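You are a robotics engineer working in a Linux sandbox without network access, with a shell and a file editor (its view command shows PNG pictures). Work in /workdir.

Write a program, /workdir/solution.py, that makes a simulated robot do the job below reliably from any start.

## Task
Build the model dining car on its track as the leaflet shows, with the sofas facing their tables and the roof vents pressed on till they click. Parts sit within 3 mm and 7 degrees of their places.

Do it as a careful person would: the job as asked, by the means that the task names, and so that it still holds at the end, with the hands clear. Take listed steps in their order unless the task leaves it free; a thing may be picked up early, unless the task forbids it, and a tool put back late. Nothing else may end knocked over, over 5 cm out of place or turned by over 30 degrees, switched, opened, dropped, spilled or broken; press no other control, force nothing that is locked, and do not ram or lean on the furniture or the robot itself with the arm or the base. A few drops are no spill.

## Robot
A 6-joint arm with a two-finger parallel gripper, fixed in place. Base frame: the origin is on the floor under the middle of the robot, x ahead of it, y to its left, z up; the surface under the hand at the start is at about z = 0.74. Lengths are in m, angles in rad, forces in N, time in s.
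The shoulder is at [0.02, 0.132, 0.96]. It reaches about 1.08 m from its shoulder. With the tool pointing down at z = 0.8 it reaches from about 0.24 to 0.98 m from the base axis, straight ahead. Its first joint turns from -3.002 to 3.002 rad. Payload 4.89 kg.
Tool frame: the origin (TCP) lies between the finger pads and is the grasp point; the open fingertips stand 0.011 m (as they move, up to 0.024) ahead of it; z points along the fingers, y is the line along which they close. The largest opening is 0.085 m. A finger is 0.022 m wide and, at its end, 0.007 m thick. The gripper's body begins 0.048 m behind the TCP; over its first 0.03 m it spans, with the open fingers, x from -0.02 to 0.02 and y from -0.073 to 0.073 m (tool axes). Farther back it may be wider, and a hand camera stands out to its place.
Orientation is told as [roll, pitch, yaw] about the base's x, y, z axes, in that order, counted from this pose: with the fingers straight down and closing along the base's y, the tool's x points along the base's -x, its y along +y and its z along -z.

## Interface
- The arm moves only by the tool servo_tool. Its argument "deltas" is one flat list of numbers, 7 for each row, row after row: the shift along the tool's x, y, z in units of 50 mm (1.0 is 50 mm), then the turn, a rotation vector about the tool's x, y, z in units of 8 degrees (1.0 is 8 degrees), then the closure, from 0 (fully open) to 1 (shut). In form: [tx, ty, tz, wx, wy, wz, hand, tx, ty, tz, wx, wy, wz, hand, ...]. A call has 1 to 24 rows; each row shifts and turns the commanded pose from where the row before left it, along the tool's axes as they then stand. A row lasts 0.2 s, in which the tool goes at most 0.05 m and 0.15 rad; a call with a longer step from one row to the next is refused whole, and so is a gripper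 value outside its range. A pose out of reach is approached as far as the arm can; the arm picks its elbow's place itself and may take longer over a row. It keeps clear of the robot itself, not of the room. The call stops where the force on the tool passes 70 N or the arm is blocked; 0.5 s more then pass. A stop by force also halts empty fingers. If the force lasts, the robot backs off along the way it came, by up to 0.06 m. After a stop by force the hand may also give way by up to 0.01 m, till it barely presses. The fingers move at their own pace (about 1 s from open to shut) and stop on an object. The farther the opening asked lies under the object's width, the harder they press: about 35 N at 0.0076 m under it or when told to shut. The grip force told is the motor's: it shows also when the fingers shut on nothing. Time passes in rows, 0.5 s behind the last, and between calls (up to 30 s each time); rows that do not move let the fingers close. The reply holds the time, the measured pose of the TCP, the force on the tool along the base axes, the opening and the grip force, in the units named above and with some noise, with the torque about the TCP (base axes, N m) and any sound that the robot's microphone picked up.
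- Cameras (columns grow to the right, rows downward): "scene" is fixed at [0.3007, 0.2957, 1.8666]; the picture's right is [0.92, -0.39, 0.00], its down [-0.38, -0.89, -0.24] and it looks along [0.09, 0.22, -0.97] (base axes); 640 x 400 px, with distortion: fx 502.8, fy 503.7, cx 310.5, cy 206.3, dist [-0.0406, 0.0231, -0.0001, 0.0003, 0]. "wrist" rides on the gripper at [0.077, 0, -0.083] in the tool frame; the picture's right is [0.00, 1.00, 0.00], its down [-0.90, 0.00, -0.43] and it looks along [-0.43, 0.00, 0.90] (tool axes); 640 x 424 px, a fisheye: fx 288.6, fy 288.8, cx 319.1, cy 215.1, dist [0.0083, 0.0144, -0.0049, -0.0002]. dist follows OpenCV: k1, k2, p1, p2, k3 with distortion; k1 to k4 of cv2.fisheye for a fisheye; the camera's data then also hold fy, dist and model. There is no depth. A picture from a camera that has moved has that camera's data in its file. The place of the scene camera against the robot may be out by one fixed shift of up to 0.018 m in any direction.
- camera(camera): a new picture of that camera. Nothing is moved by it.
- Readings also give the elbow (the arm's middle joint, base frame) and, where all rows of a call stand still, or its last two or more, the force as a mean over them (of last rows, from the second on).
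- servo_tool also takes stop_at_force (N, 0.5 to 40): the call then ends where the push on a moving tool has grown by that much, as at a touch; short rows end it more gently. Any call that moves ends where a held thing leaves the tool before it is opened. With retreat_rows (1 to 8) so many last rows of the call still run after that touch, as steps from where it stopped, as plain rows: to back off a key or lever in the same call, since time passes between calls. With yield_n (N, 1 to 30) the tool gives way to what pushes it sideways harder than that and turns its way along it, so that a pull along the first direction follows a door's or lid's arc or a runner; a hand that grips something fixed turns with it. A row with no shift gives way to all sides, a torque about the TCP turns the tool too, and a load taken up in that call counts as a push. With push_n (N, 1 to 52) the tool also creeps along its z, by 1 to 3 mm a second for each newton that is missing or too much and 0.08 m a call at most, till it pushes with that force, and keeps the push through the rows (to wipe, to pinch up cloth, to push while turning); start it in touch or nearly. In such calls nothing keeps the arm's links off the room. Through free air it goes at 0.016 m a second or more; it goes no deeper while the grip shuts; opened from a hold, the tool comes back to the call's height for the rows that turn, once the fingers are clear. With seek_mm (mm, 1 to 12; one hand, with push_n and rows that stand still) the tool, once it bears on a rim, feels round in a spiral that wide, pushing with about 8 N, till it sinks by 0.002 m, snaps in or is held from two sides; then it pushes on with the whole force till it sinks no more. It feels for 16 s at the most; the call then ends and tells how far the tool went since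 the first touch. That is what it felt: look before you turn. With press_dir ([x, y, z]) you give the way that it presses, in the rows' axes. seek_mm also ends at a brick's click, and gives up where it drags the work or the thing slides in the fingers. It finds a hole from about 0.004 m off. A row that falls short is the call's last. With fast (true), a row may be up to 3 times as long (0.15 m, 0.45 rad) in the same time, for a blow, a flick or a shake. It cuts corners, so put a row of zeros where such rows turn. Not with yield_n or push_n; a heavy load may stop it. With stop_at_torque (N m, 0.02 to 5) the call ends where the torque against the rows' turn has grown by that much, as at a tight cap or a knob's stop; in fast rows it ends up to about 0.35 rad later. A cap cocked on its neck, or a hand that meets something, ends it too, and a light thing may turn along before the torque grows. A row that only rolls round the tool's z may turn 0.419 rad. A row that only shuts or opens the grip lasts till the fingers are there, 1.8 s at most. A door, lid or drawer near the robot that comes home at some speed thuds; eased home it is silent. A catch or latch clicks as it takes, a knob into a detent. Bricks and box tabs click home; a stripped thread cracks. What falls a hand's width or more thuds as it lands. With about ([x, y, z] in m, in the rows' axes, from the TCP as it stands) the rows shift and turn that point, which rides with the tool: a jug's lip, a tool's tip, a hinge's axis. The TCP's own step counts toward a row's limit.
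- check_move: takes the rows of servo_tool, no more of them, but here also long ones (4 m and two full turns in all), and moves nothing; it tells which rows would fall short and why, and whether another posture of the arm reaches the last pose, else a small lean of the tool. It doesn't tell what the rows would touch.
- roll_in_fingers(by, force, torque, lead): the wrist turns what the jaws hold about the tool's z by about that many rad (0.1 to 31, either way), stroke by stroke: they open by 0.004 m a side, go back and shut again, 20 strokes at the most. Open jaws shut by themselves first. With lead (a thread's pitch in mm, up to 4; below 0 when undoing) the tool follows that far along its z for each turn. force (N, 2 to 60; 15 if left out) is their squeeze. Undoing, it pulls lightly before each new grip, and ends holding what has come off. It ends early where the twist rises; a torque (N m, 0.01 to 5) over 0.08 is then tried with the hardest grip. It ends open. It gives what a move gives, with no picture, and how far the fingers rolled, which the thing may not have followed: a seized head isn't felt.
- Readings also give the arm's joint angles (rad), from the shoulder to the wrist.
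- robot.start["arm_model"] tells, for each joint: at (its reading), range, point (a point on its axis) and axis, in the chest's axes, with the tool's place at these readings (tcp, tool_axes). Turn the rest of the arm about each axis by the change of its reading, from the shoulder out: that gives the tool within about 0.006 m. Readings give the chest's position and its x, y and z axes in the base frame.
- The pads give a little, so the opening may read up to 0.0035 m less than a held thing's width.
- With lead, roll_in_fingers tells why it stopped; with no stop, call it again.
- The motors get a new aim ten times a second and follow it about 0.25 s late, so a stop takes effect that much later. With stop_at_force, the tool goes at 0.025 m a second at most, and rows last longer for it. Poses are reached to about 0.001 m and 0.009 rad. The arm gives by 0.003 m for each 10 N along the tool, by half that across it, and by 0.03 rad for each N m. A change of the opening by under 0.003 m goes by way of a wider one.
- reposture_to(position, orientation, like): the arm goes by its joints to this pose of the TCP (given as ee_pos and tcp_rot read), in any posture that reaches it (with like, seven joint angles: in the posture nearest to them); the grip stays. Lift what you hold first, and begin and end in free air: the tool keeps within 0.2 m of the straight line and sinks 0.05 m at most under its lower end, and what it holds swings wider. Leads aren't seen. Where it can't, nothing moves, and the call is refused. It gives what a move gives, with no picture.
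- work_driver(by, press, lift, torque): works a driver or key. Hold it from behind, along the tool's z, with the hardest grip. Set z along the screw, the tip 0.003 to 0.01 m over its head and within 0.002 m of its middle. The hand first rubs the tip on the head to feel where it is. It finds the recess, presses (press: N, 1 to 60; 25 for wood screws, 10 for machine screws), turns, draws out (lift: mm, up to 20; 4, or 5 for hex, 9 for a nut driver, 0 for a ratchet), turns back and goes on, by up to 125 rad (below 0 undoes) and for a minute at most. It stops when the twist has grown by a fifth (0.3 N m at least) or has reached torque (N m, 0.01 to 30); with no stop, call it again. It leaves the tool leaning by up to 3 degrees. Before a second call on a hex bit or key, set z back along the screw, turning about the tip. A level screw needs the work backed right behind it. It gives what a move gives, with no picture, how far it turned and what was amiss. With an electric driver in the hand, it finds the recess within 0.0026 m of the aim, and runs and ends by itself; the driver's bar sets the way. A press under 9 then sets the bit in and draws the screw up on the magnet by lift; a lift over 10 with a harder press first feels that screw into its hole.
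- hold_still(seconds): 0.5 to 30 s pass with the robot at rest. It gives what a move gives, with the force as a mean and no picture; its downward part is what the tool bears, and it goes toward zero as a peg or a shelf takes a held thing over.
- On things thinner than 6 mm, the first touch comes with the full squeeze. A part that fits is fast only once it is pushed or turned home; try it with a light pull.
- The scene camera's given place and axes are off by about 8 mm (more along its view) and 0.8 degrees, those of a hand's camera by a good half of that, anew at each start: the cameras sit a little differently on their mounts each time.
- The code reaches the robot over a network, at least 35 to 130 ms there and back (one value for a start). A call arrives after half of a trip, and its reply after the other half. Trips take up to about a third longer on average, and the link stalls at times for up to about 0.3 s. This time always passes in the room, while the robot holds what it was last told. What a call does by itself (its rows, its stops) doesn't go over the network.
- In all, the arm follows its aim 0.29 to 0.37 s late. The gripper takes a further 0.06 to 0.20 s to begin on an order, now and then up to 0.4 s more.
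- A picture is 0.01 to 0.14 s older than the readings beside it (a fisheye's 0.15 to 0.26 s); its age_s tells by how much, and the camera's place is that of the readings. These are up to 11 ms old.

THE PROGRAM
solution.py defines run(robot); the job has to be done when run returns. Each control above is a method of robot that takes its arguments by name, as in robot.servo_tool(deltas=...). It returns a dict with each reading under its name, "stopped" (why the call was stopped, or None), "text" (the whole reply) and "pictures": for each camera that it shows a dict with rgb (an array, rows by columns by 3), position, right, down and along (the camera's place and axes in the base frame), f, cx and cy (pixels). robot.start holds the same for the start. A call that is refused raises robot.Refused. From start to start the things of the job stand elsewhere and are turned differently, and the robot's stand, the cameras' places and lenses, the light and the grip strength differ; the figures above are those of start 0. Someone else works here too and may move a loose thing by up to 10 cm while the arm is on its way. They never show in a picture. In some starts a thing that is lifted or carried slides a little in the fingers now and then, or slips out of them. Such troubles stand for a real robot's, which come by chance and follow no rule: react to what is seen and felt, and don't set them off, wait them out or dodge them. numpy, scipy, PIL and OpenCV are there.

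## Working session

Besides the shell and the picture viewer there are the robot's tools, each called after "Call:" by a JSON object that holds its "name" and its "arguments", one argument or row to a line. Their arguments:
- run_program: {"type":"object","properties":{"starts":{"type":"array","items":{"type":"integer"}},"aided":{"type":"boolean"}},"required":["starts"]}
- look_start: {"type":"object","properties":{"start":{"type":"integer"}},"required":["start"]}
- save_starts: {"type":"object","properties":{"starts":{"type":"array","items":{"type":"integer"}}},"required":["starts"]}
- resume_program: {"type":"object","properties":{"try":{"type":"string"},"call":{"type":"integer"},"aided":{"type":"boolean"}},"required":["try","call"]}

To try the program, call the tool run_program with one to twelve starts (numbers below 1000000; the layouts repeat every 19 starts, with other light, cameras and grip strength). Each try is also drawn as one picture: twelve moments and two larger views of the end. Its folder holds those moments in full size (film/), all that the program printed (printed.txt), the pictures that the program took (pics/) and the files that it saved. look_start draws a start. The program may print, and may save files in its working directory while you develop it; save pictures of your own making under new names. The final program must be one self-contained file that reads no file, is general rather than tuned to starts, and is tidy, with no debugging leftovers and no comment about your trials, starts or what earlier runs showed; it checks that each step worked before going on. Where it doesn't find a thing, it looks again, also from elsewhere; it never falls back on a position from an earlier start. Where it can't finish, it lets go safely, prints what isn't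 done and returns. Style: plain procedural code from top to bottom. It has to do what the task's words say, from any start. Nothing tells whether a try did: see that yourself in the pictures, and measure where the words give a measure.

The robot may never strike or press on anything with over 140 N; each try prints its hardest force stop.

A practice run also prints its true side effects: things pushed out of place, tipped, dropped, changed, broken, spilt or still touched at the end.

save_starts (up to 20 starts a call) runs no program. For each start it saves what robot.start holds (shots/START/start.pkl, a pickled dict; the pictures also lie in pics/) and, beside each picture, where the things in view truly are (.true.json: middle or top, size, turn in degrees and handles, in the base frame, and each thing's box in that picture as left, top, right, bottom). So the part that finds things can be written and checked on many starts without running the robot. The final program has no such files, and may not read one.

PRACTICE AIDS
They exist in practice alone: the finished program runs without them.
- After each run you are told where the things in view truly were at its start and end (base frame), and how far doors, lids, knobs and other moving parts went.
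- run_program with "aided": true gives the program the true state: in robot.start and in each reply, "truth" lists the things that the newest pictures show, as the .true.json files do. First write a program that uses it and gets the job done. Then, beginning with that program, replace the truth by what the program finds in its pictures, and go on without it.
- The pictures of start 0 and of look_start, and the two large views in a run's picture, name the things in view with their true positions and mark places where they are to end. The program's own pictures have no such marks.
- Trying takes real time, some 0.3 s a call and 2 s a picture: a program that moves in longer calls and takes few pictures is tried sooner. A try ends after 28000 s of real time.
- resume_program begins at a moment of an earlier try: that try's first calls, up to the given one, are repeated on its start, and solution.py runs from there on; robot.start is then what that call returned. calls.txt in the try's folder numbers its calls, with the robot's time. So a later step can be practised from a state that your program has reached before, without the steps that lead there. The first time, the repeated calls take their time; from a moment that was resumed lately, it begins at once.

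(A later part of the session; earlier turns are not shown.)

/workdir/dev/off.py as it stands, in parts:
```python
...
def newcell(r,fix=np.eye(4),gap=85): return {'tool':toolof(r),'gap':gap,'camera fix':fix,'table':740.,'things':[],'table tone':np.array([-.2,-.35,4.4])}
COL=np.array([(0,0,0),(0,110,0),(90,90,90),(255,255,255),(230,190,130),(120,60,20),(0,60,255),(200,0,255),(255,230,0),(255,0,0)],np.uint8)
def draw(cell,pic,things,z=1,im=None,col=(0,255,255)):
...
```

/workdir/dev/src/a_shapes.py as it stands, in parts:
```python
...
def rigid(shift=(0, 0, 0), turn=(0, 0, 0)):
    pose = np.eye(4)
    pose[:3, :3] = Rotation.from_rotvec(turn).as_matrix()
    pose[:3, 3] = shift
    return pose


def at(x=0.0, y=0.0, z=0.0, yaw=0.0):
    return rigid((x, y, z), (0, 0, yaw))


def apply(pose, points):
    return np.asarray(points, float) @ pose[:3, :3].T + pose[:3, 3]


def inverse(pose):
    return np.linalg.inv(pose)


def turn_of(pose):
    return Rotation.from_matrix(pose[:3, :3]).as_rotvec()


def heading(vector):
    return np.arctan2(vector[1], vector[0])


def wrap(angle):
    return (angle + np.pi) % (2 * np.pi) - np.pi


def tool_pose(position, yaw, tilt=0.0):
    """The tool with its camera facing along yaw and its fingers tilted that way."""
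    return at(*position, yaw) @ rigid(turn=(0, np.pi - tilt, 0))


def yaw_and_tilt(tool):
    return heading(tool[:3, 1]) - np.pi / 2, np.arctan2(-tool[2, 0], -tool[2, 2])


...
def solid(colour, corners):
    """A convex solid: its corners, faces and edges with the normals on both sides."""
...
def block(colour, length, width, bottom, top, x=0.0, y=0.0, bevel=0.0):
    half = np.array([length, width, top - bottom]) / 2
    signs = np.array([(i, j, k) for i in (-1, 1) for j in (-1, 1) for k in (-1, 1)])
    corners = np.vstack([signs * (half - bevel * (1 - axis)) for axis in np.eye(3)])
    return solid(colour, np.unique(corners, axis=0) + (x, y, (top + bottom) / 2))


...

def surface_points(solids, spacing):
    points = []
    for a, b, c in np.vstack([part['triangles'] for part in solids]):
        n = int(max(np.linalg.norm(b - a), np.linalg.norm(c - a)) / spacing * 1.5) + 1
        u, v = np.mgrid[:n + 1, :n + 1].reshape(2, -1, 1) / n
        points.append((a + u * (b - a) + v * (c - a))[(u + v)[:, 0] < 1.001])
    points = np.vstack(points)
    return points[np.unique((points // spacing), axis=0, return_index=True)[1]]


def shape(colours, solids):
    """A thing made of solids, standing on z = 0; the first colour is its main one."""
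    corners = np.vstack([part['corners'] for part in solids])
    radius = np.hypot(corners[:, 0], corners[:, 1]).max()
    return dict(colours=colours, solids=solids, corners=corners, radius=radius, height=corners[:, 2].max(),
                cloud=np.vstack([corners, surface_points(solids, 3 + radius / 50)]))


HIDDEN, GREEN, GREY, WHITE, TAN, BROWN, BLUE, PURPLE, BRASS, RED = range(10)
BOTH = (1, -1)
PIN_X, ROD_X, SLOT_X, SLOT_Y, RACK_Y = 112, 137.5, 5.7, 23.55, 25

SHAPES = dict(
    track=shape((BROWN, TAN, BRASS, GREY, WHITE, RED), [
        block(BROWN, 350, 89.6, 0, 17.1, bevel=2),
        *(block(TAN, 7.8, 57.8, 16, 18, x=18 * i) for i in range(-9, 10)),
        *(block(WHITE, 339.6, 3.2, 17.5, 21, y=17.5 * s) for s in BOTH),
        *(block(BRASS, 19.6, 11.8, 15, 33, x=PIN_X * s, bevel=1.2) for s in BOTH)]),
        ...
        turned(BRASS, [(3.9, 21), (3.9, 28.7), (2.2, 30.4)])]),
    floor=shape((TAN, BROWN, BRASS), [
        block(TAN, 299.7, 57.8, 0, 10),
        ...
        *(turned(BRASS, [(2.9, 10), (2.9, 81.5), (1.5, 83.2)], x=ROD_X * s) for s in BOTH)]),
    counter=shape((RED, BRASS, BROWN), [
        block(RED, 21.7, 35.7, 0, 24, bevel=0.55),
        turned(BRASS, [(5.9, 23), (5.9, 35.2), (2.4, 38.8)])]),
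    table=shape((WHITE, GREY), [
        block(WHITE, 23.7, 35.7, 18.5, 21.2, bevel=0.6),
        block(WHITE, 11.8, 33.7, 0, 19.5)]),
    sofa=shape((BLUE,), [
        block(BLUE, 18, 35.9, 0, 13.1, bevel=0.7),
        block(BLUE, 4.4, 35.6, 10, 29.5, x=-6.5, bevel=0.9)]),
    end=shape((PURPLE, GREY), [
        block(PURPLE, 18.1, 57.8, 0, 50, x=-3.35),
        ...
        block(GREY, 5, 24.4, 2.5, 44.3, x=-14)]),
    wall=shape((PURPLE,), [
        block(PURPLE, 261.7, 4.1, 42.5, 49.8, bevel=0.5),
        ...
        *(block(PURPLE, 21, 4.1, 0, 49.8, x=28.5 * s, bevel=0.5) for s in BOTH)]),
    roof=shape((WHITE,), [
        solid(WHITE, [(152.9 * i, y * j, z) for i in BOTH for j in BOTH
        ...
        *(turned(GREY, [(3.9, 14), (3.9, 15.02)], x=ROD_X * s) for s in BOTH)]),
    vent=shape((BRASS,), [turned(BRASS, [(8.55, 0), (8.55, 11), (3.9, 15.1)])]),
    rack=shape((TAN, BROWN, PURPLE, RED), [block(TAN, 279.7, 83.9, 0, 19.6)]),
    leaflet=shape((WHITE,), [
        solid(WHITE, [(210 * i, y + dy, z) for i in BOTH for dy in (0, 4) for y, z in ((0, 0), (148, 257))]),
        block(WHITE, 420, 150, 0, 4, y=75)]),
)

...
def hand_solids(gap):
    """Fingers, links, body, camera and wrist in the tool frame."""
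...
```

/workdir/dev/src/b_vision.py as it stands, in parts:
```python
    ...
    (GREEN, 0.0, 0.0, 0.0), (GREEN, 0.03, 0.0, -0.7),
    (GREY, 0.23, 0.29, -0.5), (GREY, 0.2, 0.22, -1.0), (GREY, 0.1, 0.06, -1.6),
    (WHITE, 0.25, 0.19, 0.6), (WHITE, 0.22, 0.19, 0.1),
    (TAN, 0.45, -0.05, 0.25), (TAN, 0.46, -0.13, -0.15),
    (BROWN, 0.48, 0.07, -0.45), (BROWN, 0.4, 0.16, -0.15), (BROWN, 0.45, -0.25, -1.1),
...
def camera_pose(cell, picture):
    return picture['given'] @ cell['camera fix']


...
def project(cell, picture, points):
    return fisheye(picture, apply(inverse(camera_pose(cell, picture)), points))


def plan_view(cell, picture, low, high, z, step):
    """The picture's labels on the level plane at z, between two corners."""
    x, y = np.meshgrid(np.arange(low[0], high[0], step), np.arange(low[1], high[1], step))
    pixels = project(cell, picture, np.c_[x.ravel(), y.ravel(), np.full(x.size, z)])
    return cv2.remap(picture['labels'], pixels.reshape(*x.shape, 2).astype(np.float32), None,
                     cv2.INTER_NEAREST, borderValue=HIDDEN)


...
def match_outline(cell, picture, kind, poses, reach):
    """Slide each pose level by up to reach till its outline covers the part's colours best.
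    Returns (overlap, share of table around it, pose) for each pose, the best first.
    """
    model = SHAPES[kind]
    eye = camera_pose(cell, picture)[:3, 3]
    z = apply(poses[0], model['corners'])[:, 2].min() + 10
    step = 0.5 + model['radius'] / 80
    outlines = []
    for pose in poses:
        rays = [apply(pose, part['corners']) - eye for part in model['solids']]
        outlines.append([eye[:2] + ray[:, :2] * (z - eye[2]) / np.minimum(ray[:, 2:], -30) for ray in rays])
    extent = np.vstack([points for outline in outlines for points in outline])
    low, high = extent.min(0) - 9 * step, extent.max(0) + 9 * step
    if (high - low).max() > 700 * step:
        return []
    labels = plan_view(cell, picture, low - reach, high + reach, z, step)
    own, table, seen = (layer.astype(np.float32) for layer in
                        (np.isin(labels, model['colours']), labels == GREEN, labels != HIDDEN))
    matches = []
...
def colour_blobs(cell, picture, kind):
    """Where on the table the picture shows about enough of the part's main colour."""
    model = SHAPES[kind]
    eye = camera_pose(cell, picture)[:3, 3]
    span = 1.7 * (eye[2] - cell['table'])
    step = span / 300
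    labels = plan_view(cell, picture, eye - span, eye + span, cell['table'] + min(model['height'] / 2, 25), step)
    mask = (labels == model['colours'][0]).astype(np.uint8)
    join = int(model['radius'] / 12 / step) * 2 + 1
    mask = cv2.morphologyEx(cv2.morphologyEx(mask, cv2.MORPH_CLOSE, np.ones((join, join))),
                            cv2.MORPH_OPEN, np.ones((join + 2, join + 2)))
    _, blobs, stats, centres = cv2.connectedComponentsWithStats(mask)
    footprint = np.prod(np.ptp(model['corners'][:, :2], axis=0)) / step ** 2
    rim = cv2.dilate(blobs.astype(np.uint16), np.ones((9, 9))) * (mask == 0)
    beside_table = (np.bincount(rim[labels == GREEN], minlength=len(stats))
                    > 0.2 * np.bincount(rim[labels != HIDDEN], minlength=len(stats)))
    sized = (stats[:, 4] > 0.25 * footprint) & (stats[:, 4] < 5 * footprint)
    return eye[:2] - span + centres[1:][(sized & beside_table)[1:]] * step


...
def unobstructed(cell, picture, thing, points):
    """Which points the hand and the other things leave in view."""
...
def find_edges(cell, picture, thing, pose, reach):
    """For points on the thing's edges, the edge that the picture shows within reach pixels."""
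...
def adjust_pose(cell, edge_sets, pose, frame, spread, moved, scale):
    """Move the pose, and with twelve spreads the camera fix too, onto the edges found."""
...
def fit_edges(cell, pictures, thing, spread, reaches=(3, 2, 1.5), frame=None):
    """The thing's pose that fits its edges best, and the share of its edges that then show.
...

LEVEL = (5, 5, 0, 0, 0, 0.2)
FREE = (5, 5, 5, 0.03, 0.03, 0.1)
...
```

View /tmp/a.png

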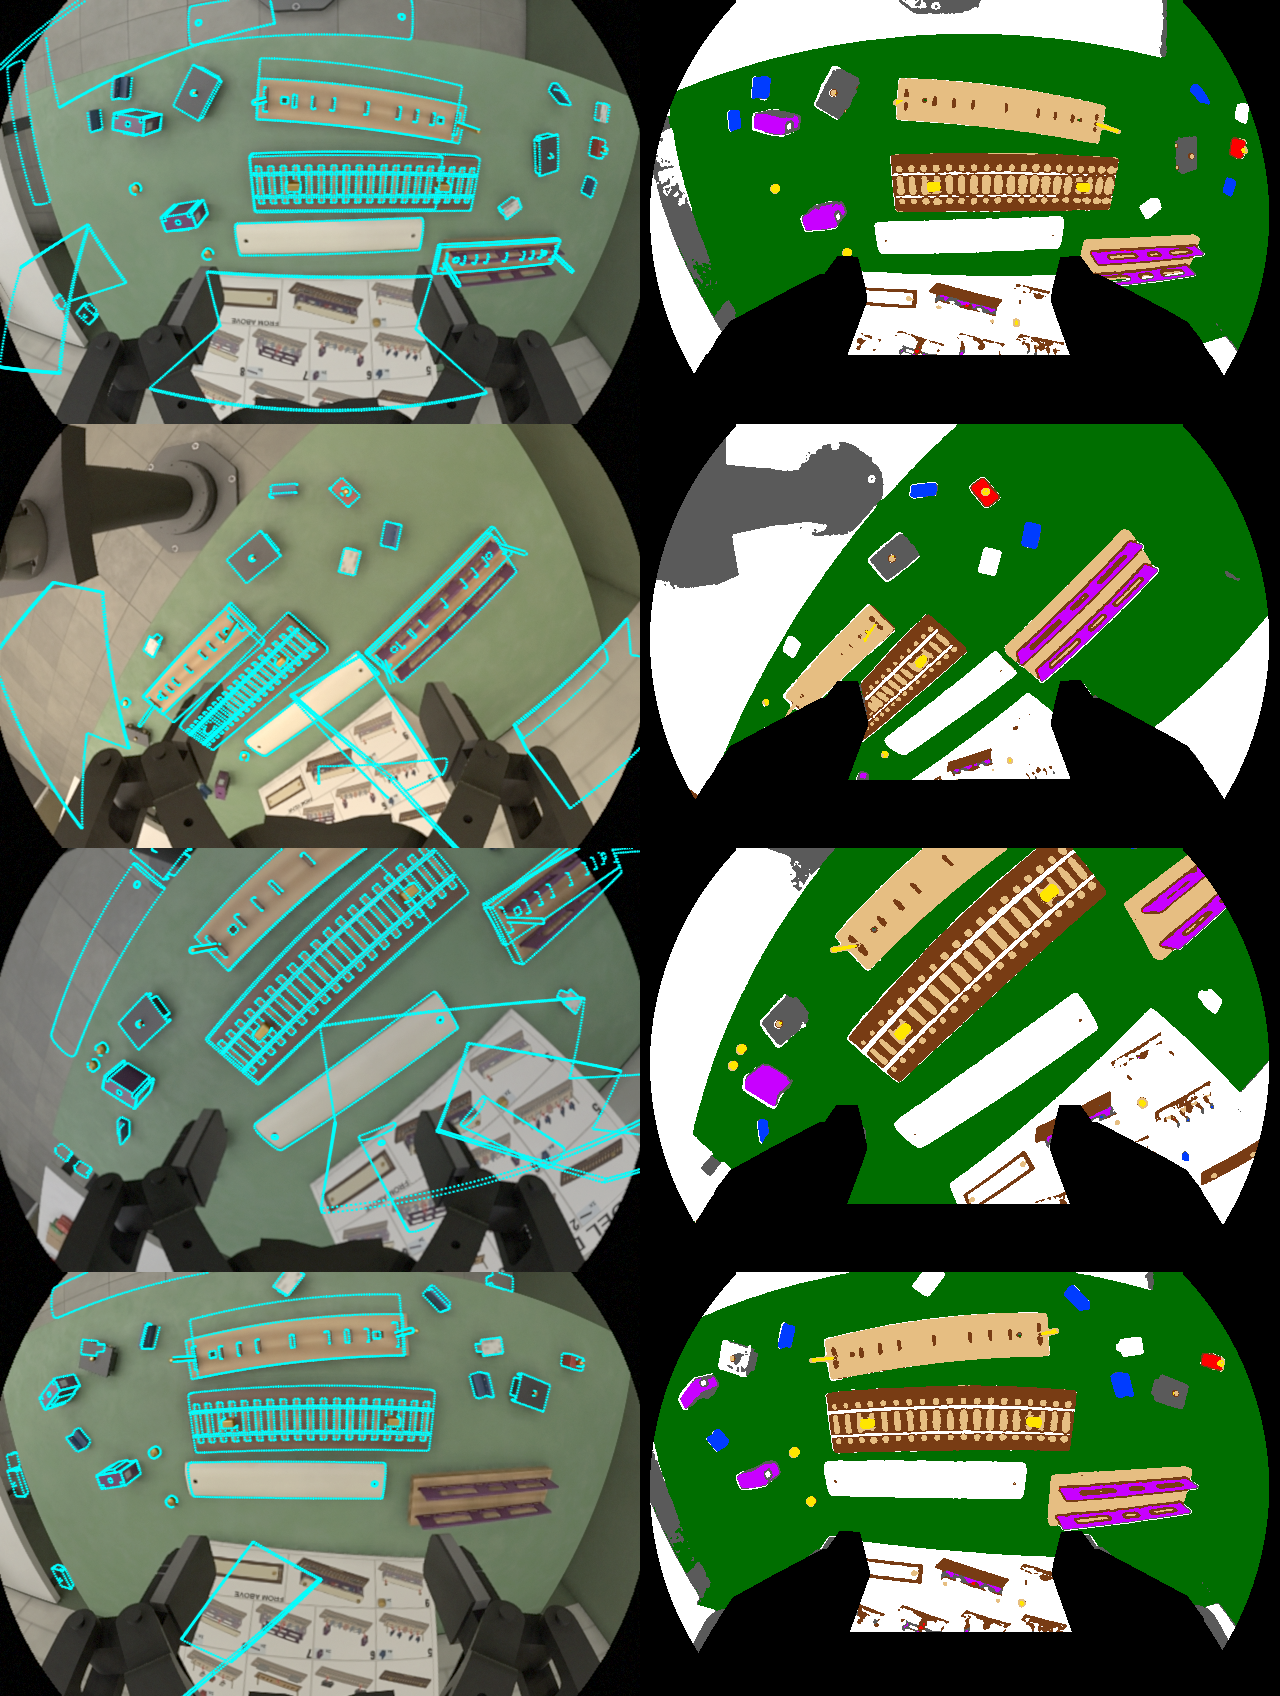

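```bash
cd /workdir/dev/src; python - <<'E'
s=open('a_shapes.py').read()
s=s.replace('''def shape(colours, solids):
    """A thing made of solids, standing on z = 0; the first colour is its main one."""''','''def shape(main, others, solids, outline=None):
    """A thing that stands on z = 0: its main and other colours, its solids, and those it is found by."""''')
s=s.replace("""    return dict(colours=colours, solids=solids, corners=corners, radius=radius, height=corners[:, 2].max(),
""","""    return dict(main=main, colours=main + others, solids=solids, outline=outline or solids,
                corners=corners, radius=radius, height=corners[:, 2].max(),
""")
s=s.replace("HIDDEN, GREEN, GREY, WHITE, TAN, BROWN, BLUE, PURPLE, BRASS, RED = range(10)","HIDDEN, GREEN, DARK, GREY, WHITE, TAN, BROWN, BLUE, PURPLE, BRASS, RED = range(11)")
a,b=s.split("SHAPES = dict(")
b=b.replace("(GREY, ","(DARK, ")
for o,n in [("shape((BROWN, TAN, BRASS, GREY, WHITE, RED), [","shape([BROWN], [TAN, BRASS, GREY, WHITE], ["),
 ("shape((DARK, BRASS), [","shape([DARK], [GREY, BRASS], ["),("shape((TAN, BROWN, BRASS), [","shape([TAN], [BROWN, BRASS], ["),
 ("shape((RED, BRASS, BROWN), [","shape([RED], [BRASS, BROWN], ["),("shape((WHITE, GREY), [","shape([WHITE], [GREY], ["),
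 ("shape((BLUE,), [","shape([BLUE], [], ["),("shape((PURPLE, GREY), [","shape([PURPLE], [DARK, GREY], ["),("shape((PURPLE,), [","shape([PURPLE], [], ["),
 ("roof=shape((WHITE,), [","roof=shape([WHITE], [], ["),("shape((BRASS,), [","shape([BRASS], [TAN], ["),
 ("""    rack=shape((TAN, BROWN, PURPLE, RED), [block(TAN, 279.7, 83.9, 0, 19.6)]),
    leaflet=shape((WHITE,), [
        solid(WHITE, [(210 * i, y + dy, z) for i in BOTH for dy in (0, 4) for y, z in ((0, 0), (148, 257))]),
        block(WHITE, 420, 150, 0, 4, y=75)]),
""","""    rack=shape([TAN, BROWN, PURPLE], [RED], [RACK],
               outline=[RACK, *(block(PURPLE, 262, 4, 6, 56, y=RACK_Y * s) for s in BOTH)]),
    leaflet=shape([WHITE], [GREY, TAN, BROWN], [sheet(257), block(WHITE, 420, 150, 0, 4, y=75)],
                  outline=[sheet(60)]),
""")]:
    assert o in b,o; b=b.replace(o,n)
a=a.replace("def surface_points",'''def sheet(height):
    """The leaflet up to this height; it leans back by 30 degrees."""
    return solid(WHITE, [(210 * s, y + 0.577 * z, z) for s in BOTH for y in (0, 4) for z in (0, height)])


def surface_points''')
a=a.rstrip('\n')+"\nRACK = block(TAN, 279.7, 83.9, 0, 19.6)\n\n"
open('a_shapes.py','w').write(a+"SHAPES = dict("+b)
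s=open('b_vision.py').read()
s=s.replace("""    (GREY, 0.23, 0.29, -0.5), (GREY, 0.2, 0.22, -1.0), (GREY, 0.1, 0.06, -1.6),
    (WHITE, 0.25, 0.19, 0.6), (WHITE, 0.22, 0.19, 0.1),
""","""    (DARK, 0.23, 0.29, -0.5), (DARK, 0.2, 0.22, -1.0), (DARK, 0.1, 0.06, -1.6),
    (GREY, 0.23, 0.24, 0.05), (WHITE, 0.25, 0.19, 0.6),
""")
s=s.replace("for part in model['solids']]\n        outlines","for part in model['outline']]\n        outlines")
s=s.replace("mask = (labels == model['colours'][0]).astype(np.uint8)","mask = np.isin(labels, model['main']).astype(np.uint8)")
s=s[:s.index("LEVEL = (5")]
open('b_vision.py','w').write(s)
s=open('../off.py').read()
s=s.replace("(0,110,0),(90,90,90),","(0,110,0),(70,70,70),(150,150,150),")
open('../off.py','w').write(s)
E
cat > c_motion.py <<'E'
# ---------------------------------------------------------------- moving

class Unfinished(Exception):
    """The job can't go on."""


def note_reading(cell, reply):
    tool = at(*np.array(reply['ee_pos']) * 1000)
    tool[:3, :3] = Rotation.from_euler('xyz', reply['tcp_rot']).as_matrix() @ np.diag([-1, 1, -1])
    cell.update(reply=reply, tool=tool, gap=reply['finger_gap'] * 1000,
                force=np.array(reply.get('mean force') or reply['wrist_force']))
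    if cell['held']:
        cell['held']['pose'] = tool @ cell['held']['in hand']


def neutral_yaw(position):
    """The yaw at which the last joint stands about in the middle of its range."""
    return heading(position) - 0.2


def line(start, goal, step=40.0):
    """Poses from start to goal, turning the way that the last joint allows."""
    yaws = [neutral_yaw(pose[:3, 3]) + wrap(yaw_and_tilt(pose)[0] - neutral_yaw(pose[:3, 3]))
            for pose in (start, goal)]
    spin, shift = yaws[1] - yaws[0], goal[:3, 3] - start[:3, 3]
    rest = turn_of(inverse(at(yaw=spin) @ start) @ goal)
    count = int(max(np.linalg.norm(shift) / step, (abs(spin) + np.linalg.norm(rest)) / 0.13)) + 1
    return [at(*start[:3, 3] + share * shift, share * spin) @ rigid(turn=turn_of(start)) @ rigid(turn=share * rest)
            for share in np.arange(1, count + 1) / count]


def rows_for(cell, poses):
    steps = [inverse(before) @ after for before, after in zip([cell['tool'], *poses], poses)]
    return [[*step[:3, 3] / 50, *turn_of(step) / np.radians(8), cell['closure']] for step in steps]


def follow(cell, poses, rest=2, **options):
    """Go through the poses and rest for some rows; False if the arm was stopped."""
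    rows = rows_for(cell, poses + (poses or [cell['tool']])[-1:] * rest)
    for first in range(0, len(rows), 24):
        note_reading(cell, cell['robot'].servo_tool(deltas=np.ravel(rows[first:first + 24]).tolist(), **options))
        if cell['reply']['stopped']:
            return False
    return True


def move_to(cell, goal, step=40.0, **options):
    return follow(cell, line(cell['tool'], goal, step), **options)


def offset(pose, goal, span):
    """How far points up to span along the x axis are from their places: level and in height."""
    points = [(span * s, 0, 0) for s in BOTH]
    apart = apply(pose, points) - apply(goal, points)
    return np.hypot(apart[:, 0], apart[:, 1]).max(), abs(apart[:, 2]).max()


def settle(cell, goal, tolerance, span=30, tries=6):
    """Correct the tool's pose till it is at the goal."""
    for _ in range(tries):
        level, height = offset(cell['tool'], goal, span)
        if level < tolerance and height < tolerance + span / 200:
            break
        move_to(cell, goal)


def set_opening(cell, gap):
    cell['closure'] = float(np.clip(1 - gap / 85.3, 0, 1))
    follow(cell, [], rest=1)


def reachable(cell, goal):
    if abs(wrap(yaw_and_tilt(goal)[0] - neutral_yaw(goal[:3, 3]))) > 2.75:
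        return False
    high = max(cell['tool'][2, 3], goal[2, 3])
    way = line(cell['tool'], at(z=high - goal[2, 3]) @ goal, step=200)
    reply = cell['robot'].check_move(deltas=np.ravel(rows_for(cell, way[::-4][::-1] + [goal])).tolist())
    return 'fall' not in reply['text'] or 'No row' in reply['text']


def obstacle_points(cell, *ignored):
    clouds = [apply(thing['pose'], SHAPES[thing['kind']]['cloud']) for thing in cell['things']
              if not any(thing is other for other in (cell['held'], *ignored))]
    return np.vstack([np.zeros((1, 3)), *clouds])


def distance_to(solids, pose, points):
    """About the least distance from the points to the solids, up to 30 mm; negative inside."""
    local, least = apply(inverse(pose), points), 30.0
    for part in solids:
        close = ((local > part['corners'].min(0) - 30) & (local < part['corners'].max(0) + 30)).all(1)
        if close.any():
            least = min(least, (local[close] @ part['planes'][:, :3].T + part['planes'][:, 3]).max(1).min())
    return least


def clearance(cell, tool, hand, points):
    """How far the hand and what it holds would stay from the points."""
    points = points[np.hypot(*(points[:, :2] - tool[:2, 3]).T) < 260]
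    room = distance_to(hand, tool, points)
    if cell['held']:
        held = cell['held']
        room = min(room, distance_to(SHAPES[held['kind']]['solids'], tool @ held['in hand'], points))
    return room


def travel(cell, goal):
    """Go up, across and down to the goal, as low as is safely clear of everything."""
    start, hand, points = cell['tool'], hand_solids(cell['gap']), obstacle_points(cell)
    lowest = cell['table'] + 85
    if cell['held']:
        held = cell['held']
        lowest = start[2, 3] + cell['table'] + 60 - apply(held['pose'], SHAPES[held['kind']]['corners'])[:, 2].min()
    for height in np.arange(max(start[2, 3], goal[2, 3], lowest), cell['table'] + 420, 12):
        rise, top = (at(z=height - pose[2, 3]) @ pose for pose in (start, goal))
        across = line(rise, top, step=15)
        if all(clearance(cell, pose, hand, points) > 12 for pose in across[::-1]):
            way = line(start, rise) + [rise] + line(rise, top) + [top] + line(top, goal, step=25)
            if follow(cell, way) and offset(cell['tool'], goal, 50)[0] < 12:
                return settle(cell, goal, 1.5, tries=2)
            break
    raise Unfinished('the arm could not get to where it had to go')


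def photograph(cell):
    return prepare_picture(cell, cell['robot'].camera(camera='wrist')['pictures']['wrist'])


def look_from(cell, views):
    """Take a picture from the first of the views that is free and in reach."""
    hand, points = hand_solids(cell['gap']), obstacle_points(cell)
    for view in views:
        if clearance(cell, view, hand, points) > 12 and reachable(cell, view):
            travel(cell, view)
            return photograph(cell)
    return None


def views_of(point, distance, yaws, tilts=(0.0, 0.35)):
    return [tool_pose(point, yaw, tilt) @ at(z=-distance - back)
            for back in (0, 50, 120) for tilt in tilts for yaw in yaws]


E
cat > d_survey.py <<'E'
# ---------------------------------------------------------------- keeping track of the things

LEVEL = (3, 3, 0, 0, 0, 0.1)
NEEDED = dict(track=1, floor=1, rack=1, roof=1, leaflet=1, bogie=2, counter=1, table=2, sofa=4, end=2, vent=2)


def things_of(cell, kind, placed=False):
    return [thing for thing in cell['things'] if thing['kind'] == kind and thing['placed'] == placed]


def forget(cell, thing):
    cell['things'] = [other for other in cell['things'] if other is not thing]


def apart(pose, other):
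    return np.linalg.norm(pose[:2, 3] - other[:2, 3])


def collide(thing, other):
    points = apply(thing['pose'], SHAPES[thing['kind']]['cloud'])
    return distance_to(SHAPES[other['kind']]['solids'], other['pose'], points) < -3


def silhouette(cell, picture, thing):
    mask = np.zeros(picture['labels'].shape, np.uint8)
    for part in SHAPES[thing['kind']]['solids']:
        for triangle in part['triangles'] if len(part['triangles']) <= 44 else [part['corners']]:
            border = np.linspace(triangle, np.roll(triangle, 1, axis=0), 6).reshape(-1, 3)
            pixels = project(cell, picture, apply(thing['pose'], border))
            cv2.fillConvexPoly(mask, cv2.convexHull(pixels.round().astype(np.int32)), 1)
    return mask > 0


def colour_share(cell, picture, thing):
    """The share of the thing that is in view, and the share of that which has its colours."""
    model = SHAPES[thing['kind']]
    points = apply(thing['pose'], model['cloud'][::len(model['cloud']) // 150 + 1])
    pixels = project(cell, picture, points)
    labels = cv2.remap(picture['labels'], pixels[None].astype(np.float32), None,
                       cv2.INTER_NEAREST, borderValue=HIDDEN)[0]
    labels = labels[(labels != HIDDEN) & unobstructed(cell, picture, thing, points)]
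    return len(labels) / len(points), np.isin(labels, model['colours']).sum() / max(len(labels), 1)


def identify(cell, picture, kind, x, y):
    """The thing of this kind that stands about there, if the picture shows one."""
    radius = SHAPES[kind]['radius']
    full_turn = dict(vent=0.1, sofa=2 * np.pi, end=2 * np.pi, leaflet=2 * np.pi).get(kind, np.pi)
    poses = [at(x, y, cell['table'], yaw) for yaw in np.arange(0, full_turn, np.pi / 12)]
    matches = match_outline(cell, picture, kind, poses, radius if kind == 'leaflet' else 0.4 * radius + 4)
    options = []
    for overlap, _, pose in matches[:3]:
        if overlap > max(0.4, 0.85 * matches[0][0]):
            poses = [pose @ at(yaw=turn) for turn in np.radians([-6, -3, 0, 3, 6])]
            for overlap, on_table, pose in match_outline(cell, picture, kind, poses, 4 + radius / 6)[:1]:
                thing = dict(kind=kind, pose=pose, placed=False)
                thing['pose'], quality = fit_edges(cell, [picture], thing, LEVEL, (4, 2.5, 1.5))
                thing['score'] = overlap + quality
                if overlap > 0.55 and on_table > 0.45 and quality > 0.3 and thing['score'] + on_table > 1.85:
                    options.append(thing)
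    return max(options, key=lambda thing: thing['score'], default=None)


def update_things(cell, picture):
    """Check the loose things that are in view, and add those that are new or were moved."""
    eye = camera_pose(cell, picture)
    unexplained, doubtful = dict(picture, labels=picture['labels'].copy()), []
    for thing in cell['things']:
        in_view, coloured = colour_share(cell, picture, thing)
        if in_view > 0.5 and not thing['placed'] and thing['kind'] not in ('leaflet', 'wall'):
            pose, quality = fit_edges(cell, [picture], thing, LEVEL, (4, 2.5, 1.5))
            if quality < 0.4 or coloured < 0.5:
                doubtful.append((thing, coloured))
                continue
            if apart(eye, pose) < eye[2, 3] - cell['table']:
                thing['pose'] = pose
        if in_view:
            unexplained['labels'][cv2.dilate(silhouette(cell, picture, thing).astype(np.uint8), None) > 0] = HIDDEN
    for thing, _ in doubtful:
        forget(cell, thing)
    for kind, count in NEEDED.items():
        if count == 1 and any(thing['kind'] == kind for thing in cell['things']):
            continue
        found = [thing for x, y in colour_blobs(cell, unexplained, kind)
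                 if (thing := identify(cell, unexplained, kind, x, y))]
        for thing in sorted(found, key=lambda thing: -thing['score'])[:count]:
            if not any(collide(thing, other) for other in cell['things']):
                cell['things'].append(thing)
    for thing, coloured in doubtful:
        replaced = any(other['kind'] == thing['kind'] and apart(other['pose'], thing['pose'])
                       < SHAPES[thing['kind']]['radius'] for other in cell['things'])
        if coloured > 0.35 and not replaced:
            cell['things'].append(thing)
    place_walls_in_rack(cell)


def place_walls_in_rack(cell):
    """The walls that have not been taken out stand in the rack's slots."""
    for wall in things_of(cell, 'wall'):
        if 'slot' in wall:
            forget(cell, wall)
    for rack in things_of(cell, 'rack'):
        if (rack['pose'][:2, 1] @ rack['pose'][:2, 3]) < 0:
            rack['pose'] = rack['pose'] @ at(yaw=np.pi)
        cell['things'] += [dict(kind='wall', pose=rack['pose'] @ at(0, RACK_Y * side, 6), placed=False,
                                score=rack['score'], slot=side) for side in cell['full slots']]


def overview(cell, point, turn=0.0):
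    """Look down from high over the point, or from as near to it as the arm gets."""
    distance = np.hypot(*point[:2])
    views = [tool_pose((*point[:2] * np.clip(distance, 400, limit) / distance, cell['table'] + 305),
                       heading(point) + turn) for limit in (800, 700)]
    picture = look_from(cell, views)
    if picture:
        update_things(cell, picture)
    return picture


def find_track(cell):
    picture = prepare_picture(cell, cell['robot'].start['pictures']['wrist'])
    for turn in (0, 0, 1.2, -1.2, 2.2, -2.2):
        low = cell['tool'][:2, 3] - 700
        green = np.argwhere(plan_view(cell, picture, low, low + 1400, cell['table'], 10) == GREEN)
        middle = low + 10 * np.median(green, axis=0)[::-1] if len(green) > 100 else cell['tool'][:2, 3]
        picture = overview(cell, middle, turn) or picture
        for track in things_of(cell, 'track'):
            if track['pose'][:2, 1] @ track['pose'][:2, 3] < 0:
                track['pose'] = track['pose'] @ at(yaw=np.pi)
            track['placed'] = True
            return track
    raise Unfinished('the track was not found')


def search_table(cell, wanted):
    """Look the table over, and again from other sides, till so many of each kind are known."""
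    stations = [(0, 170), (-380, -40), (380, -40), (-330, 230), (330, 230), (0, -120)]
    for turn, shift in ((0, 0), (1.3, 60), (-1.3, -60)):
        for x, y in stations:
            if all(len(things_of(cell, kind)) >= count for kind, count in wanted.items()):
                return
            overview(cell, apply(cell['track']['pose'], (x + shift, y + shift, 0)), turn)


def calibrate(cell):
    """Find how the hand camera sits on its mount, and the table's height, from views of the track."""
    track, pictures, edge_sets = cell['track'], [], []
    middle = apply(track['pose'], (0, 0, 20))
    for turn, tilt in ((0, 0), (0, 0.4), (0, -0.45), (1.4, 0), (2.6, 0), (-1.4, 0), (-2.6, 0)):
        picture = look_from(cell, views_of(middle, 105, [neutral_yaw(middle) + turn], [tilt]))
        poses = [track['pose'] @ at(yaw=yaw) for yaw in np.radians([-2, -1, 0, 1, 2])]
        for _, _, pose in match_outline(cell, picture, 'track', poses, 15)[:1] if picture else []:
            seen = dict(track, pose=pose)
            forget(cell, track)
            pose, quality = fit_edges(cell, [picture], seen, (5, 5, 8, 0.02, 0.02, 0.05), (6, 4, 3, 2, 1.5))
            if quality > 0.6:
                pictures.append(picture)
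                edge_sets.append(find_edges(cell, picture, seen, pose, 1.5))
            cell['things'].append(track)
    if len(pictures) < 4:
        raise Unfinished('the hand camera could not be calibrated on the track')
    spread = (20, 20, 20, 0, 0, 0.1, 10, 10, 10, 0.03, 0.03, 0.03)
    for scale in (10, 2, 0.5):
        track['pose'], _, _ = adjust_pose(cell, edge_sets, track['pose'], track['pose'], spread, np.zeros(12), scale)
    track['pose'], quality = fit_edges(cell, pictures, track, spread, (2, 1.5))
    if quality < 0.6:
        raise Unfinished('the views of the track do not agree')
    cell['table'] = track['pose'][2, 3]
    for thing in cell['things']:
        thing['pose'][2, 3] = cell['table'] + 6 * (thing['kind'] == 'wall')


E
cat > y_main.py <<'E'
def run(robot):
    cell = {'robot': robot, 'things': [], 'held': None, 'closure': 0.0, 'table': 740.0, 'full slots': [-1, 1],
            'camera fix': np.eye(4), 'table tone': np.array([-0.2, -0.35, 4.4])}
    note_reading(cell, robot.start)
    cell['track'] = find_track(cell)
    search_table(cell, dict(leaflet=1, floor=1))
    calibrate(cell)
    search_table(cell, NEEDED)
    REPORT(cell)
E
cat > z_debug.py <<'E'


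# ================= dev hooks (not in the final program)
import pickle as _pk, time as _tm
np.set_printoptions(precision=2, suppress=True, linewidth=220)
_D = dict(n=0, calls=0, t0=_tm.time(), truth=None, cell=None)
def _xya(p): return np.array([p[0, 3], p[1, 3], p[2, 3], np.degrees(heading(p[:3, 0]))])
def _v6(p): return np.r_[p[:3, 3], turn_of(p) * 1000]
def LOG(*a): print('[%d %.0fs]' % (_D['calls'], _D['cell']['reply']['clock'] if _D['cell'] else 0), *a, flush=True)
def _state(cell): return {k: v for k, v in cell.items() if k != 'robot'}
def REPORT(cell):
    LOG('fix', _v6(cell['camera fix']), 'table %.2f' % cell['table'], 'real %.0f' % (_tm.time() - _D['t0']))
    for t in sorted(cell['things'], key=lambda t: t['kind']): print('   ', t['kind'], _xya(t['pose']), '%.2f' % t['score'], t['placed'])
class _Robot:
    def __init__(s, r): s.r = r; s.start = r.start; s.Refused = r.Refused
    def __getattr__(s, n):
        f = getattr(s.r, n)
        def g(**k):
            q = f(**k); _D['calls'] += 1
            if q.get('truth'): _D['truth'] = q['truth']
            if n == 'check_move' and _D.setdefault('cm', {}).setdefault(q['text'][:25], _D['calls']) == _D['calls']: LOG('check_move', q)
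            elif n != 'camera' and n != 'check_move':
                if q.get('stopped'): LOG('STOPPED', q['stopped'])
                extra = [l for l in q['text'].split('\n') if 'sound' in l.lower() or 'heard' in l.lower() or 'click' in l.lower() or 'thud' in l.lower()]
                if extra: LOG('SOUND', extra)
            return q
        return g
_note = note_reading
def note_reading(cell, reply): _D['cell'] = cell; _note(cell, reply)
_prep = prepare_picture
def prepare_picture(cell, shot):
    _D['n'] += 1; s = dict(shot); s['rgb'] = cv2.imencode('.png', shot['rgb'])[1]
    _pk.dump(dict(shot=s, cell=_state(cell), truth=_D['truth'], calls=_D['calls']), open('p%03d.pkl' % _D['n'], 'wb'))
    return _prep(cell, shot)
_upd = update_things
def update_things(cell, picture):
    b = {id(t): t for t in cell['things'] if t['kind'] != 'wall'}; t0 = _tm.time(); _upd(cell, picture); a = {id(t): t for t in cell['things'] if t['kind'] != 'wall'}
    f = lambda t: '%s(%.0f,%.0f,%.0f|%.2f)' % (t['kind'], *_xya(t['pose'])[[0, 1, 3]], t['score'])
    LOG('p%03d' % _D['n'], _xya(cell['tool']).round(), '%.1fs' % (_tm.time() - t0), *['+' + f(t) for i, t in a.items() if i not in b], *['-' + f(t) for i, t in b.items() if i not in a])
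_run = run
def run(robot): _run(_Robot(robot))
E
cat > ../make.sh <<'E'
#!/bin/bash
cd /workdir/dev/src
if [ "$1" = final ]; then cat [a-y]*.py > /workdir/solution.py; else cat [a-z]*.py > /workdir/solution.py; fi
python -m py_compile /workdir/solution.py && wc -l /workdir/solution.py
E
chmod +x ../make.sh; ../make.sh; grep -rn "check_move" /workdir/runs/*/calls.txt | head -3; head -20 /workdir/runs/008_start0/calls.txt | cut -c1-150
```

```text
801 /workdir/solution.py
1 3.1 s servo_tool
2 5.1 s servo_tool
3 6.0 s servo_tool
4 6.2 s camera
5 7.3 s servo_tool
6 10.2 s servo_tool
7 11.3 s hold_still
8 12.4 s servo_tool
9 13.8 s servo_tool
10 13.9 s camera
11 15.0 s servo_tool
12 17.9 s servo_tool
13 19.0 s hold_still
14 20.2 s servo_tool
15 21.3 s servo_tool
16 21.4 s camera
17 22.4 s servo_tool
18 24.4 s servo_tool
19 25.5 s hold_still
20 26.6 s servo_tool
```

```bash
cd /workdir/dev; cat src/[a-d]*.py > ../solution.py; cat >> ../solution.py <<'E'
def run(robot):
    cell = {'robot': robot, 'things': [], 'held': None, 'closure': 0.0, 'table': 740.0}
    note_reading(cell, robot.start)
    for p,yaw,tilt in [((650,450,850),0.6,0),((750,750,770),0.78,0),((750,750,770),0.78,0.4),((650,450,850),2.37,0.44),((650,450,850),2.37,-0.44),((650,450,850),2.37,0),((650,450,850),-2.2,0),((600,550,1045),0.7,0),((650,450,770),0.6,-1.0),((650,450,770),0.6,0.6),((650,450,770),2.1,-1.0),((650,450,770),-0.9,-1.0)]:
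        goal=tool_pose(p,yaw,tilt)
        way=line(cell['tool'],goal,step=200)
        for w in (way[::-4][::-1],[goal]):
            try:
                q=robot.check_move(deltas=np.ravel(rows_for(cell,w)).tolist()); print(p,yaw,tilt,len(w),q)
            except robot.Refused as e: print('refused',e)
E
```

```text
(no output)
```

Call:
{"name": "run_program", "arguments": {
  "starts": [0],
  "aided": true
}}

```text
start 0: the program ran to its end; ended at 3 s after 24 calls; force stops 0; side effects: none; picture: runs/010_start0/film.png
truly, at the start (base frame, m): bogie middle [0.188, 0.695, 0.755], turned 7.0 degrees; bogie middle [0.856, 0.302, 0.755], turned -71.0 degrees; carriage floor middle [0.405, 0.365, 0.781], turned 146.0 degrees; model sofa middle [0.309, 0.634, 0.754], turned -124.0 degrees; model sofa middle [0.286, 0.58, 0.754], turned 147.0 degrees; model sofa middle [0.622, 0.254, 0.754], turned -11.0 degrees; model sofa middle [0.657, 0.317, 0.754], turned 159.0 degrees; model table middle [0.378, 0.847, 0.75], turned -158.0 degrees; model table middle [0.251, 0.534, 0.75], turned 142.0 degrees; model counter middle [0.065, 0.66, 0.759], turned 31.0 degrees; carriage end middle [0.598, 0.154, 0.765], turned 78.0 degrees; carriage end middle [0.7, 0.21, 0.765], turned 175.0 degrees; window wall middle [0.304, 0.757, 0.771], turned -45.0 degrees; window wall middle [0.339, 0.792, 0.771], turned -45.0 degrees; carriage roof middle [0.559, 0.544, 0.748], turned -44.0 degrees; roof vent middle [0.673, 0.536, 0.747], turned -158.0 degrees
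truly, at the end (base frame, m): bogie middle [0.188, 0.695, 0.755], turned 7.0 degrees; bogie middle [0.856, 0.302, 0.755], turned -71.0 degrees; carriage floor middle [0.405, 0.365, 0.781], turned 146.0 degrees; model sofa middle [0.309, 0.634, 0.754], turned -124.0 degrees; model sofa middle [0.286, 0.58, 0.754], turned 147.0 degrees; model sofa middle [0.622, 0.254, 0.754], turned -11.0 degrees; model sofa middle [0.657, 0.317, 0.754], turned 159.0 degrees; model table middle [0.378, 0.847, 0.75], turned -158.0 degrees; model table middle [0.251, 0.534, 0.75], turned 142.0 degrees; model counter middle [0.065, 0.66, 0.759], turned 31.0 degrees; carriage end middle [0.598, 0.154, 0.765], turned 78.0 degrees; carriage end middle [0.7, 0.21, 0.765], turned 175.0 degrees; window wall middle [0.304, 0.757, 0.771], turned -45.0 degrees; window wall middle [0.339, 0.792, 0.771], turned -45.0 degrees; carriage roof middle [0.559, 0.544, 0.748], turned -44.0 degrees; roof vent middle [0.673, 0.536, 0.747], turned -158.0 degrees
'size': [0.017, 0.017, 0.015], 'yaw': -158.0, 'tilt': 0, 'foot_top_z': [0.74, 0.755]}], 'pictures': {}}
(650, 450, 770) -0.9 -1.0 1 {'stopped': None, 'text': 'every row is in reach', 'every row is in reach': '', 'truth': [{'name': 'bogie', 'centre': [0.188, 0.695, 0.755], 'size': [0.066, 0.046, 0.03], 'yaw': 7.0, 'tilt': 0, 'foot_top_z': [0.74, 0.77]}, {'name': 'bogie', 'centre': [0.856, 0.302, 0.755], 'size': [0.066, 0.046, 0.03], 'yaw': -71.0, 'tilt': 0, 'foot_top_z': [0.74, 0.77]}, {'name': 'carriage floor', 'centre': [0.405, 0.365, 0.781], 'size': [0.3, 0.058, 0.083], 'yaw': 146.0, 'tilt': 0, 'foot_top_z': [0.74, 0.823]}, {'name': 'model sofa', 'centre': [0.309, 0.634, 0.754], 'size': [0.018, 0.036, 0.029], 'yaw': -124.0, 'tilt': 0, 'foot_top_z':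 [0.74, 0.769]}, {'name': 'model sofa', 'centre': [0.286, 0.58, 0.754], 'size': [0.018, 0.036, 0.029], 'yaw': 147.0, 'tilt': 0, 'foot_top_z': [0.74, 0.769]}, {'name': 'model sofa', 'centre': [0.622, 0.254, 0.754], 'size': [0.018, 0.036, 0.029], 'yaw': -11.0, 'tilt': 0, 'foot_top_z': [0.74, 0.769]}, {'name': 'model sofa', 'centre': [0.657, 0.317, 0.754], 'size': [0.018, 0.036, 0.029], 'yaw': 159.0, 'tilt': 0, 'foot_top_z': [0.74, 0.769]}, {'name': 'model table', 'centre': [0.378, 0.847, 0.75], 'size': [0.024, 0.036, 0.021], 'yaw': -158.0, 'tilt': 0, 'foot_top_z': [0.74, 0.761]}, {'name': 'model table', 'centre': [0.251, 0.534, 0.75], 'size': [0.024, 0.036, 0.021], 'yaw': 142.0, 'tilt': 0, 'foot_top_z': [0.74, 0.761]}, {'name': 'model counter', 'centre': [0.065, 0.66, 0.759], 'size': [0.022, 0.036, 0.039], 'yaw': 31.0, 'tilt': 0, 'foot_top_z': [0.74, 0.779]}, {'name': 'carriage end', 'centre': [0.598, 0.154, 0.765], 'size': [0.029, 0.058, 0.05], 'yaw': 78.0, 'tilt': 0, 'foot_top_z': [0.74, 0.79]}, {'name': 'carriage end', 'centre': [0.7, 0.21, 0.765], 'size': [0.029, 0.058, 0.05], 'yaw': 175.0, 'tilt': 0, 'foot_top_z': [0.74, 0.79]}, {'name': 'window wall', 'centre': [0.304, 0.757, 0.771], 'size': [0.262, 0.004, 0.05], 'yaw': -45.0, 'tilt': 0, 'foot_top_z': [0.746, 0.796]}, {'name': 'window wall', 'centre': [0.339, 0.792, 0.771], 'size': [0.262, 0.004, 0.05], 'yaw': -45.0, 'tilt': 0, 'foot_top_z': [0.746, 0.796]}, {'name': 'carriage roof', 'centre': [0.559, 0.544, 0.748], 'size': [0.306, 0.058, 0.015], 'yaw': -44.0, 'tilt': 0, 'foot_top_z': [0.74, 0.755]}, {'name': 'roof vent', 'centre': [0.673, 0.536, 0.747], 'size': [0.017, 0.017, 0.015], 'yaw': -158.0, 'tilt': 0, 'foot_top_z': [0.74, 0.755]}], 'pictures': {}}
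```

```bash
cd /workdir; sed "s/, 'truth'.*//" runs/010_start0/printed.txt | cut -c1-330 | sed "s/'stopped': None, //"
```

```text
(650, 450, 850) 0.6 0 2 {'text': 'every row is in reach', 'every row is in reach': ''
(650, 450, 850) 0.6 0 1 {'text': 'every row is in reach', 'every row is in reach': ''
(750, 750, 770) 0.78 0 2 {'text': 'would fall short: row 2 (row 2: joint 3 at its end (1 is at the shoulder); short by 0.108 m and 0.122 rad; no clear posture reaches the last pose from here)', 'would fall short': 'row 2 (row 2: joint 3 at its end (1 is at the shoulder); short by 0.108 m and 0.122 rad; no clear 
(750, 750, 770) 0.78 0 1 {'text': 'would fall short: row 1 (row 1: joint 3 at its end (1 is at the shoulder); short by 0.108 m and 0.122 rad; no clear posture reaches the last pose from here)', 'would fall short': 'row 1 (row 1: joint 3 at its end (1 is at the shoulder); short by 0.108 m and 0.122 rad; no clear 
(750, 750, 770) 0.78 0.4 3 {'text': 'would fall short: row 3 (row 3: joint 3 at its end (1 is at the shoulder); short by 0.008 m and 0.0 rad; no clear posture reaches the last pose from here)', 'would fall short': 'row 3 (row 3: joint 3 at its end (1 is at the shoulder); short by 0.008 m and 0.0 rad; no clear po
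(750, 750, 770) 0.78 0.4 1 {'text': 'would fall short: row 1 (row 1: joint 3 at its end (1 is at the shoulder); short by 0.008 m and 0.017 rad; no clear posture reaches the last pose from here)', 'would fall short': 'row 1 (row 1: joint 3 at its end (1 is at the shoulder); short by 0.008 m and 0.017 rad; no clea
(650, 450, 850) 2.37 0.44 6 {'text': 'every row is in reach', 'every row is in reach': ''
(650, 450, 850) 2.37 0.44 1 {'text': 'every row is in reach', 'every row is in reach': ''
(650, 450, 850) 2.37 -0.44 6 {'text': 'every row is in reach', 'every row is in reach': ''
(650, 450, 850) 2.37 -0.44 1 {'text': 'every row is in reach', 'every row is in reach': ''
(650, 450, 850) 2.37 0 5 {'text': 'every row is in reach', 'every row is in reach': ''
(650, 450, 850) 2.37 0 1 {'text': 'every row is in reach', 'every row is in reach': ''
(650, 450, 850) -2.2 0 5 {'text': 'every row is in reach', 'every row is in reach': ''
(650, 450, 850) -2.2 0 1 {'text': 'every row is in reach', 'every row is in reach': ''
(600, 550, 1045) 0.7 0 2 {'text': 'every row is in reach', 'every row is in reach': ''
(600, 550, 1045) 0.7 0 1 {'text': 'every row is in reach', 'every row is in reach': ''
(650, 450, 770) 0.6 -1.0 4 {'text': 'would fall short: row 4 (row 4: joint 3 at its end (1 is at the shoulder); short by 0.052 m and 0.157 rad; no clear posture reaches the last pose from here; it does with the tool turned by [0.297, -0.436, 0.0] rad about the base axes)', 'would fall short': 'row 4 (row 4: join
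(650, 450, 770) 0.6 -1.0 1 {'text': 'would fall short: row 1 (row 1: joint 3 at its end (1 is at the shoulder); short by 0.053 m and 0.14 rad; no clear posture reaches the last pose from here; it does with the tool turned by [0.297, -0.436, 0.0] rad about the base axes)', 'would fall short': 'row 1 (row 1: joint
(650, 450, 770) 0.6 0.6 3 {'text': 'every row is in reach', 'every row is in reach': ''
(650, 450, 770) 0.6 0.6 1 {'text': 'every row is in reach', 'every row is in reach': ''
(650, 450, 770) 2.1 -1.0 6 {'text': 'every row is in reach', 'every row is in reach': ''
(650, 450, 770) 2.1 -1.0 1 {'text': 'every row is in reach', 'every row is in reach': ''
(650, 450, 770) -0.9 -1.0 4 {'text': 'every row is in reach', 'every row is in reach': ''
(650, 450, 770) -0.9 -1.0 1 {'text': 'every row is in reach', 'every row is in reach': ''
```

```bash
cd /workdir/dev/src; python - <<'E'
s=open('c_motion.py').read()
s=s.replace("""    high = max(cell['tool'][2, 3], goal[2, 3])
    way = line(cell['tool'], at(z=high - goal[2, 3]) @ goal, step=200)
    reply = cell['robot'].check_move(deltas=np.ravel(rows_for(cell, way[::-4][::-1] + [goal])).tolist())
    return 'fall' not in reply['text'] or 'No row' in reply['text']
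""","""    rows = rows_for(cell, line(cell['tool'], goal)[::-8][::-1])
    return 'would fall short' not in cell['robot'].check_move(deltas=np.ravel(rows).tolist())
""")
s=s.replace("""    \"\"\"Go through the poses and rest for some rows; False if the arm was stopped.\"\"\"
    rows = rows_for(cell, poses + (poses or [cell['tool']])[-1:] * rest)
    for first in range(0, len(rows), 24):
        note_reading(cell, cell['robot'].servo_tool(deltas=np.ravel(rows[first:first + 24]).tolist(), **options))
        if cell['reply']['stopped']:
            return False
    return True
""","""    \"\"\"Go through the poses and rest for some rows; False if the arm was stopped or fell short.\"\"\"
    poses = poses + poses[-1:] * rest
    for first in range(0, len(poses), 24):
        leg = poses[first:first + 24]
        note_reading(cell, cell['robot'].servo_tool(deltas=np.ravel(rows_for(cell, leg)).tolist(), **options))
        lag = inverse(cell['tool']) @ leg[-1]
        if cell['reply']['stopped'] or np.linalg.norm(lag[:3, 3]) > 9 or np.linalg.norm(turn_of(lag)) > 0.028:
            return False
    return True
""")
s=s.replace("/ 0.13)) + 1","/ 0.12)) + 1").replace("follow(cell, [], rest=1)","follow(cell, [cell['tool']], rest=0)")
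s=s.replace("""            if follow(cell, way) and offset(cell['tool'], goal, 50)[0] < 12:
                return settle(cell, goal, 1.5, tries=2)
""","""            if follow(cell, way):
                return settle(cell, goal, 1.5, tries=2)
""")
open('c_motion.py','w').write(s)
s=open('z_debug.py').read()
s=s.replace("""            if n == 'check_move' and _D.setdefault('cm', {}).setdefault(q['text'][:25], _D['calls']) == _D['calls']: LOG('check_move', q)
""","""            if n == 'check_move' and 'would fall short' in q: LOG('check_move', q['text'][17:110])
""")
open('z_debug.py','w').write(s)
E
../make.sh
```

```text
801 /workdir/solution.py
```

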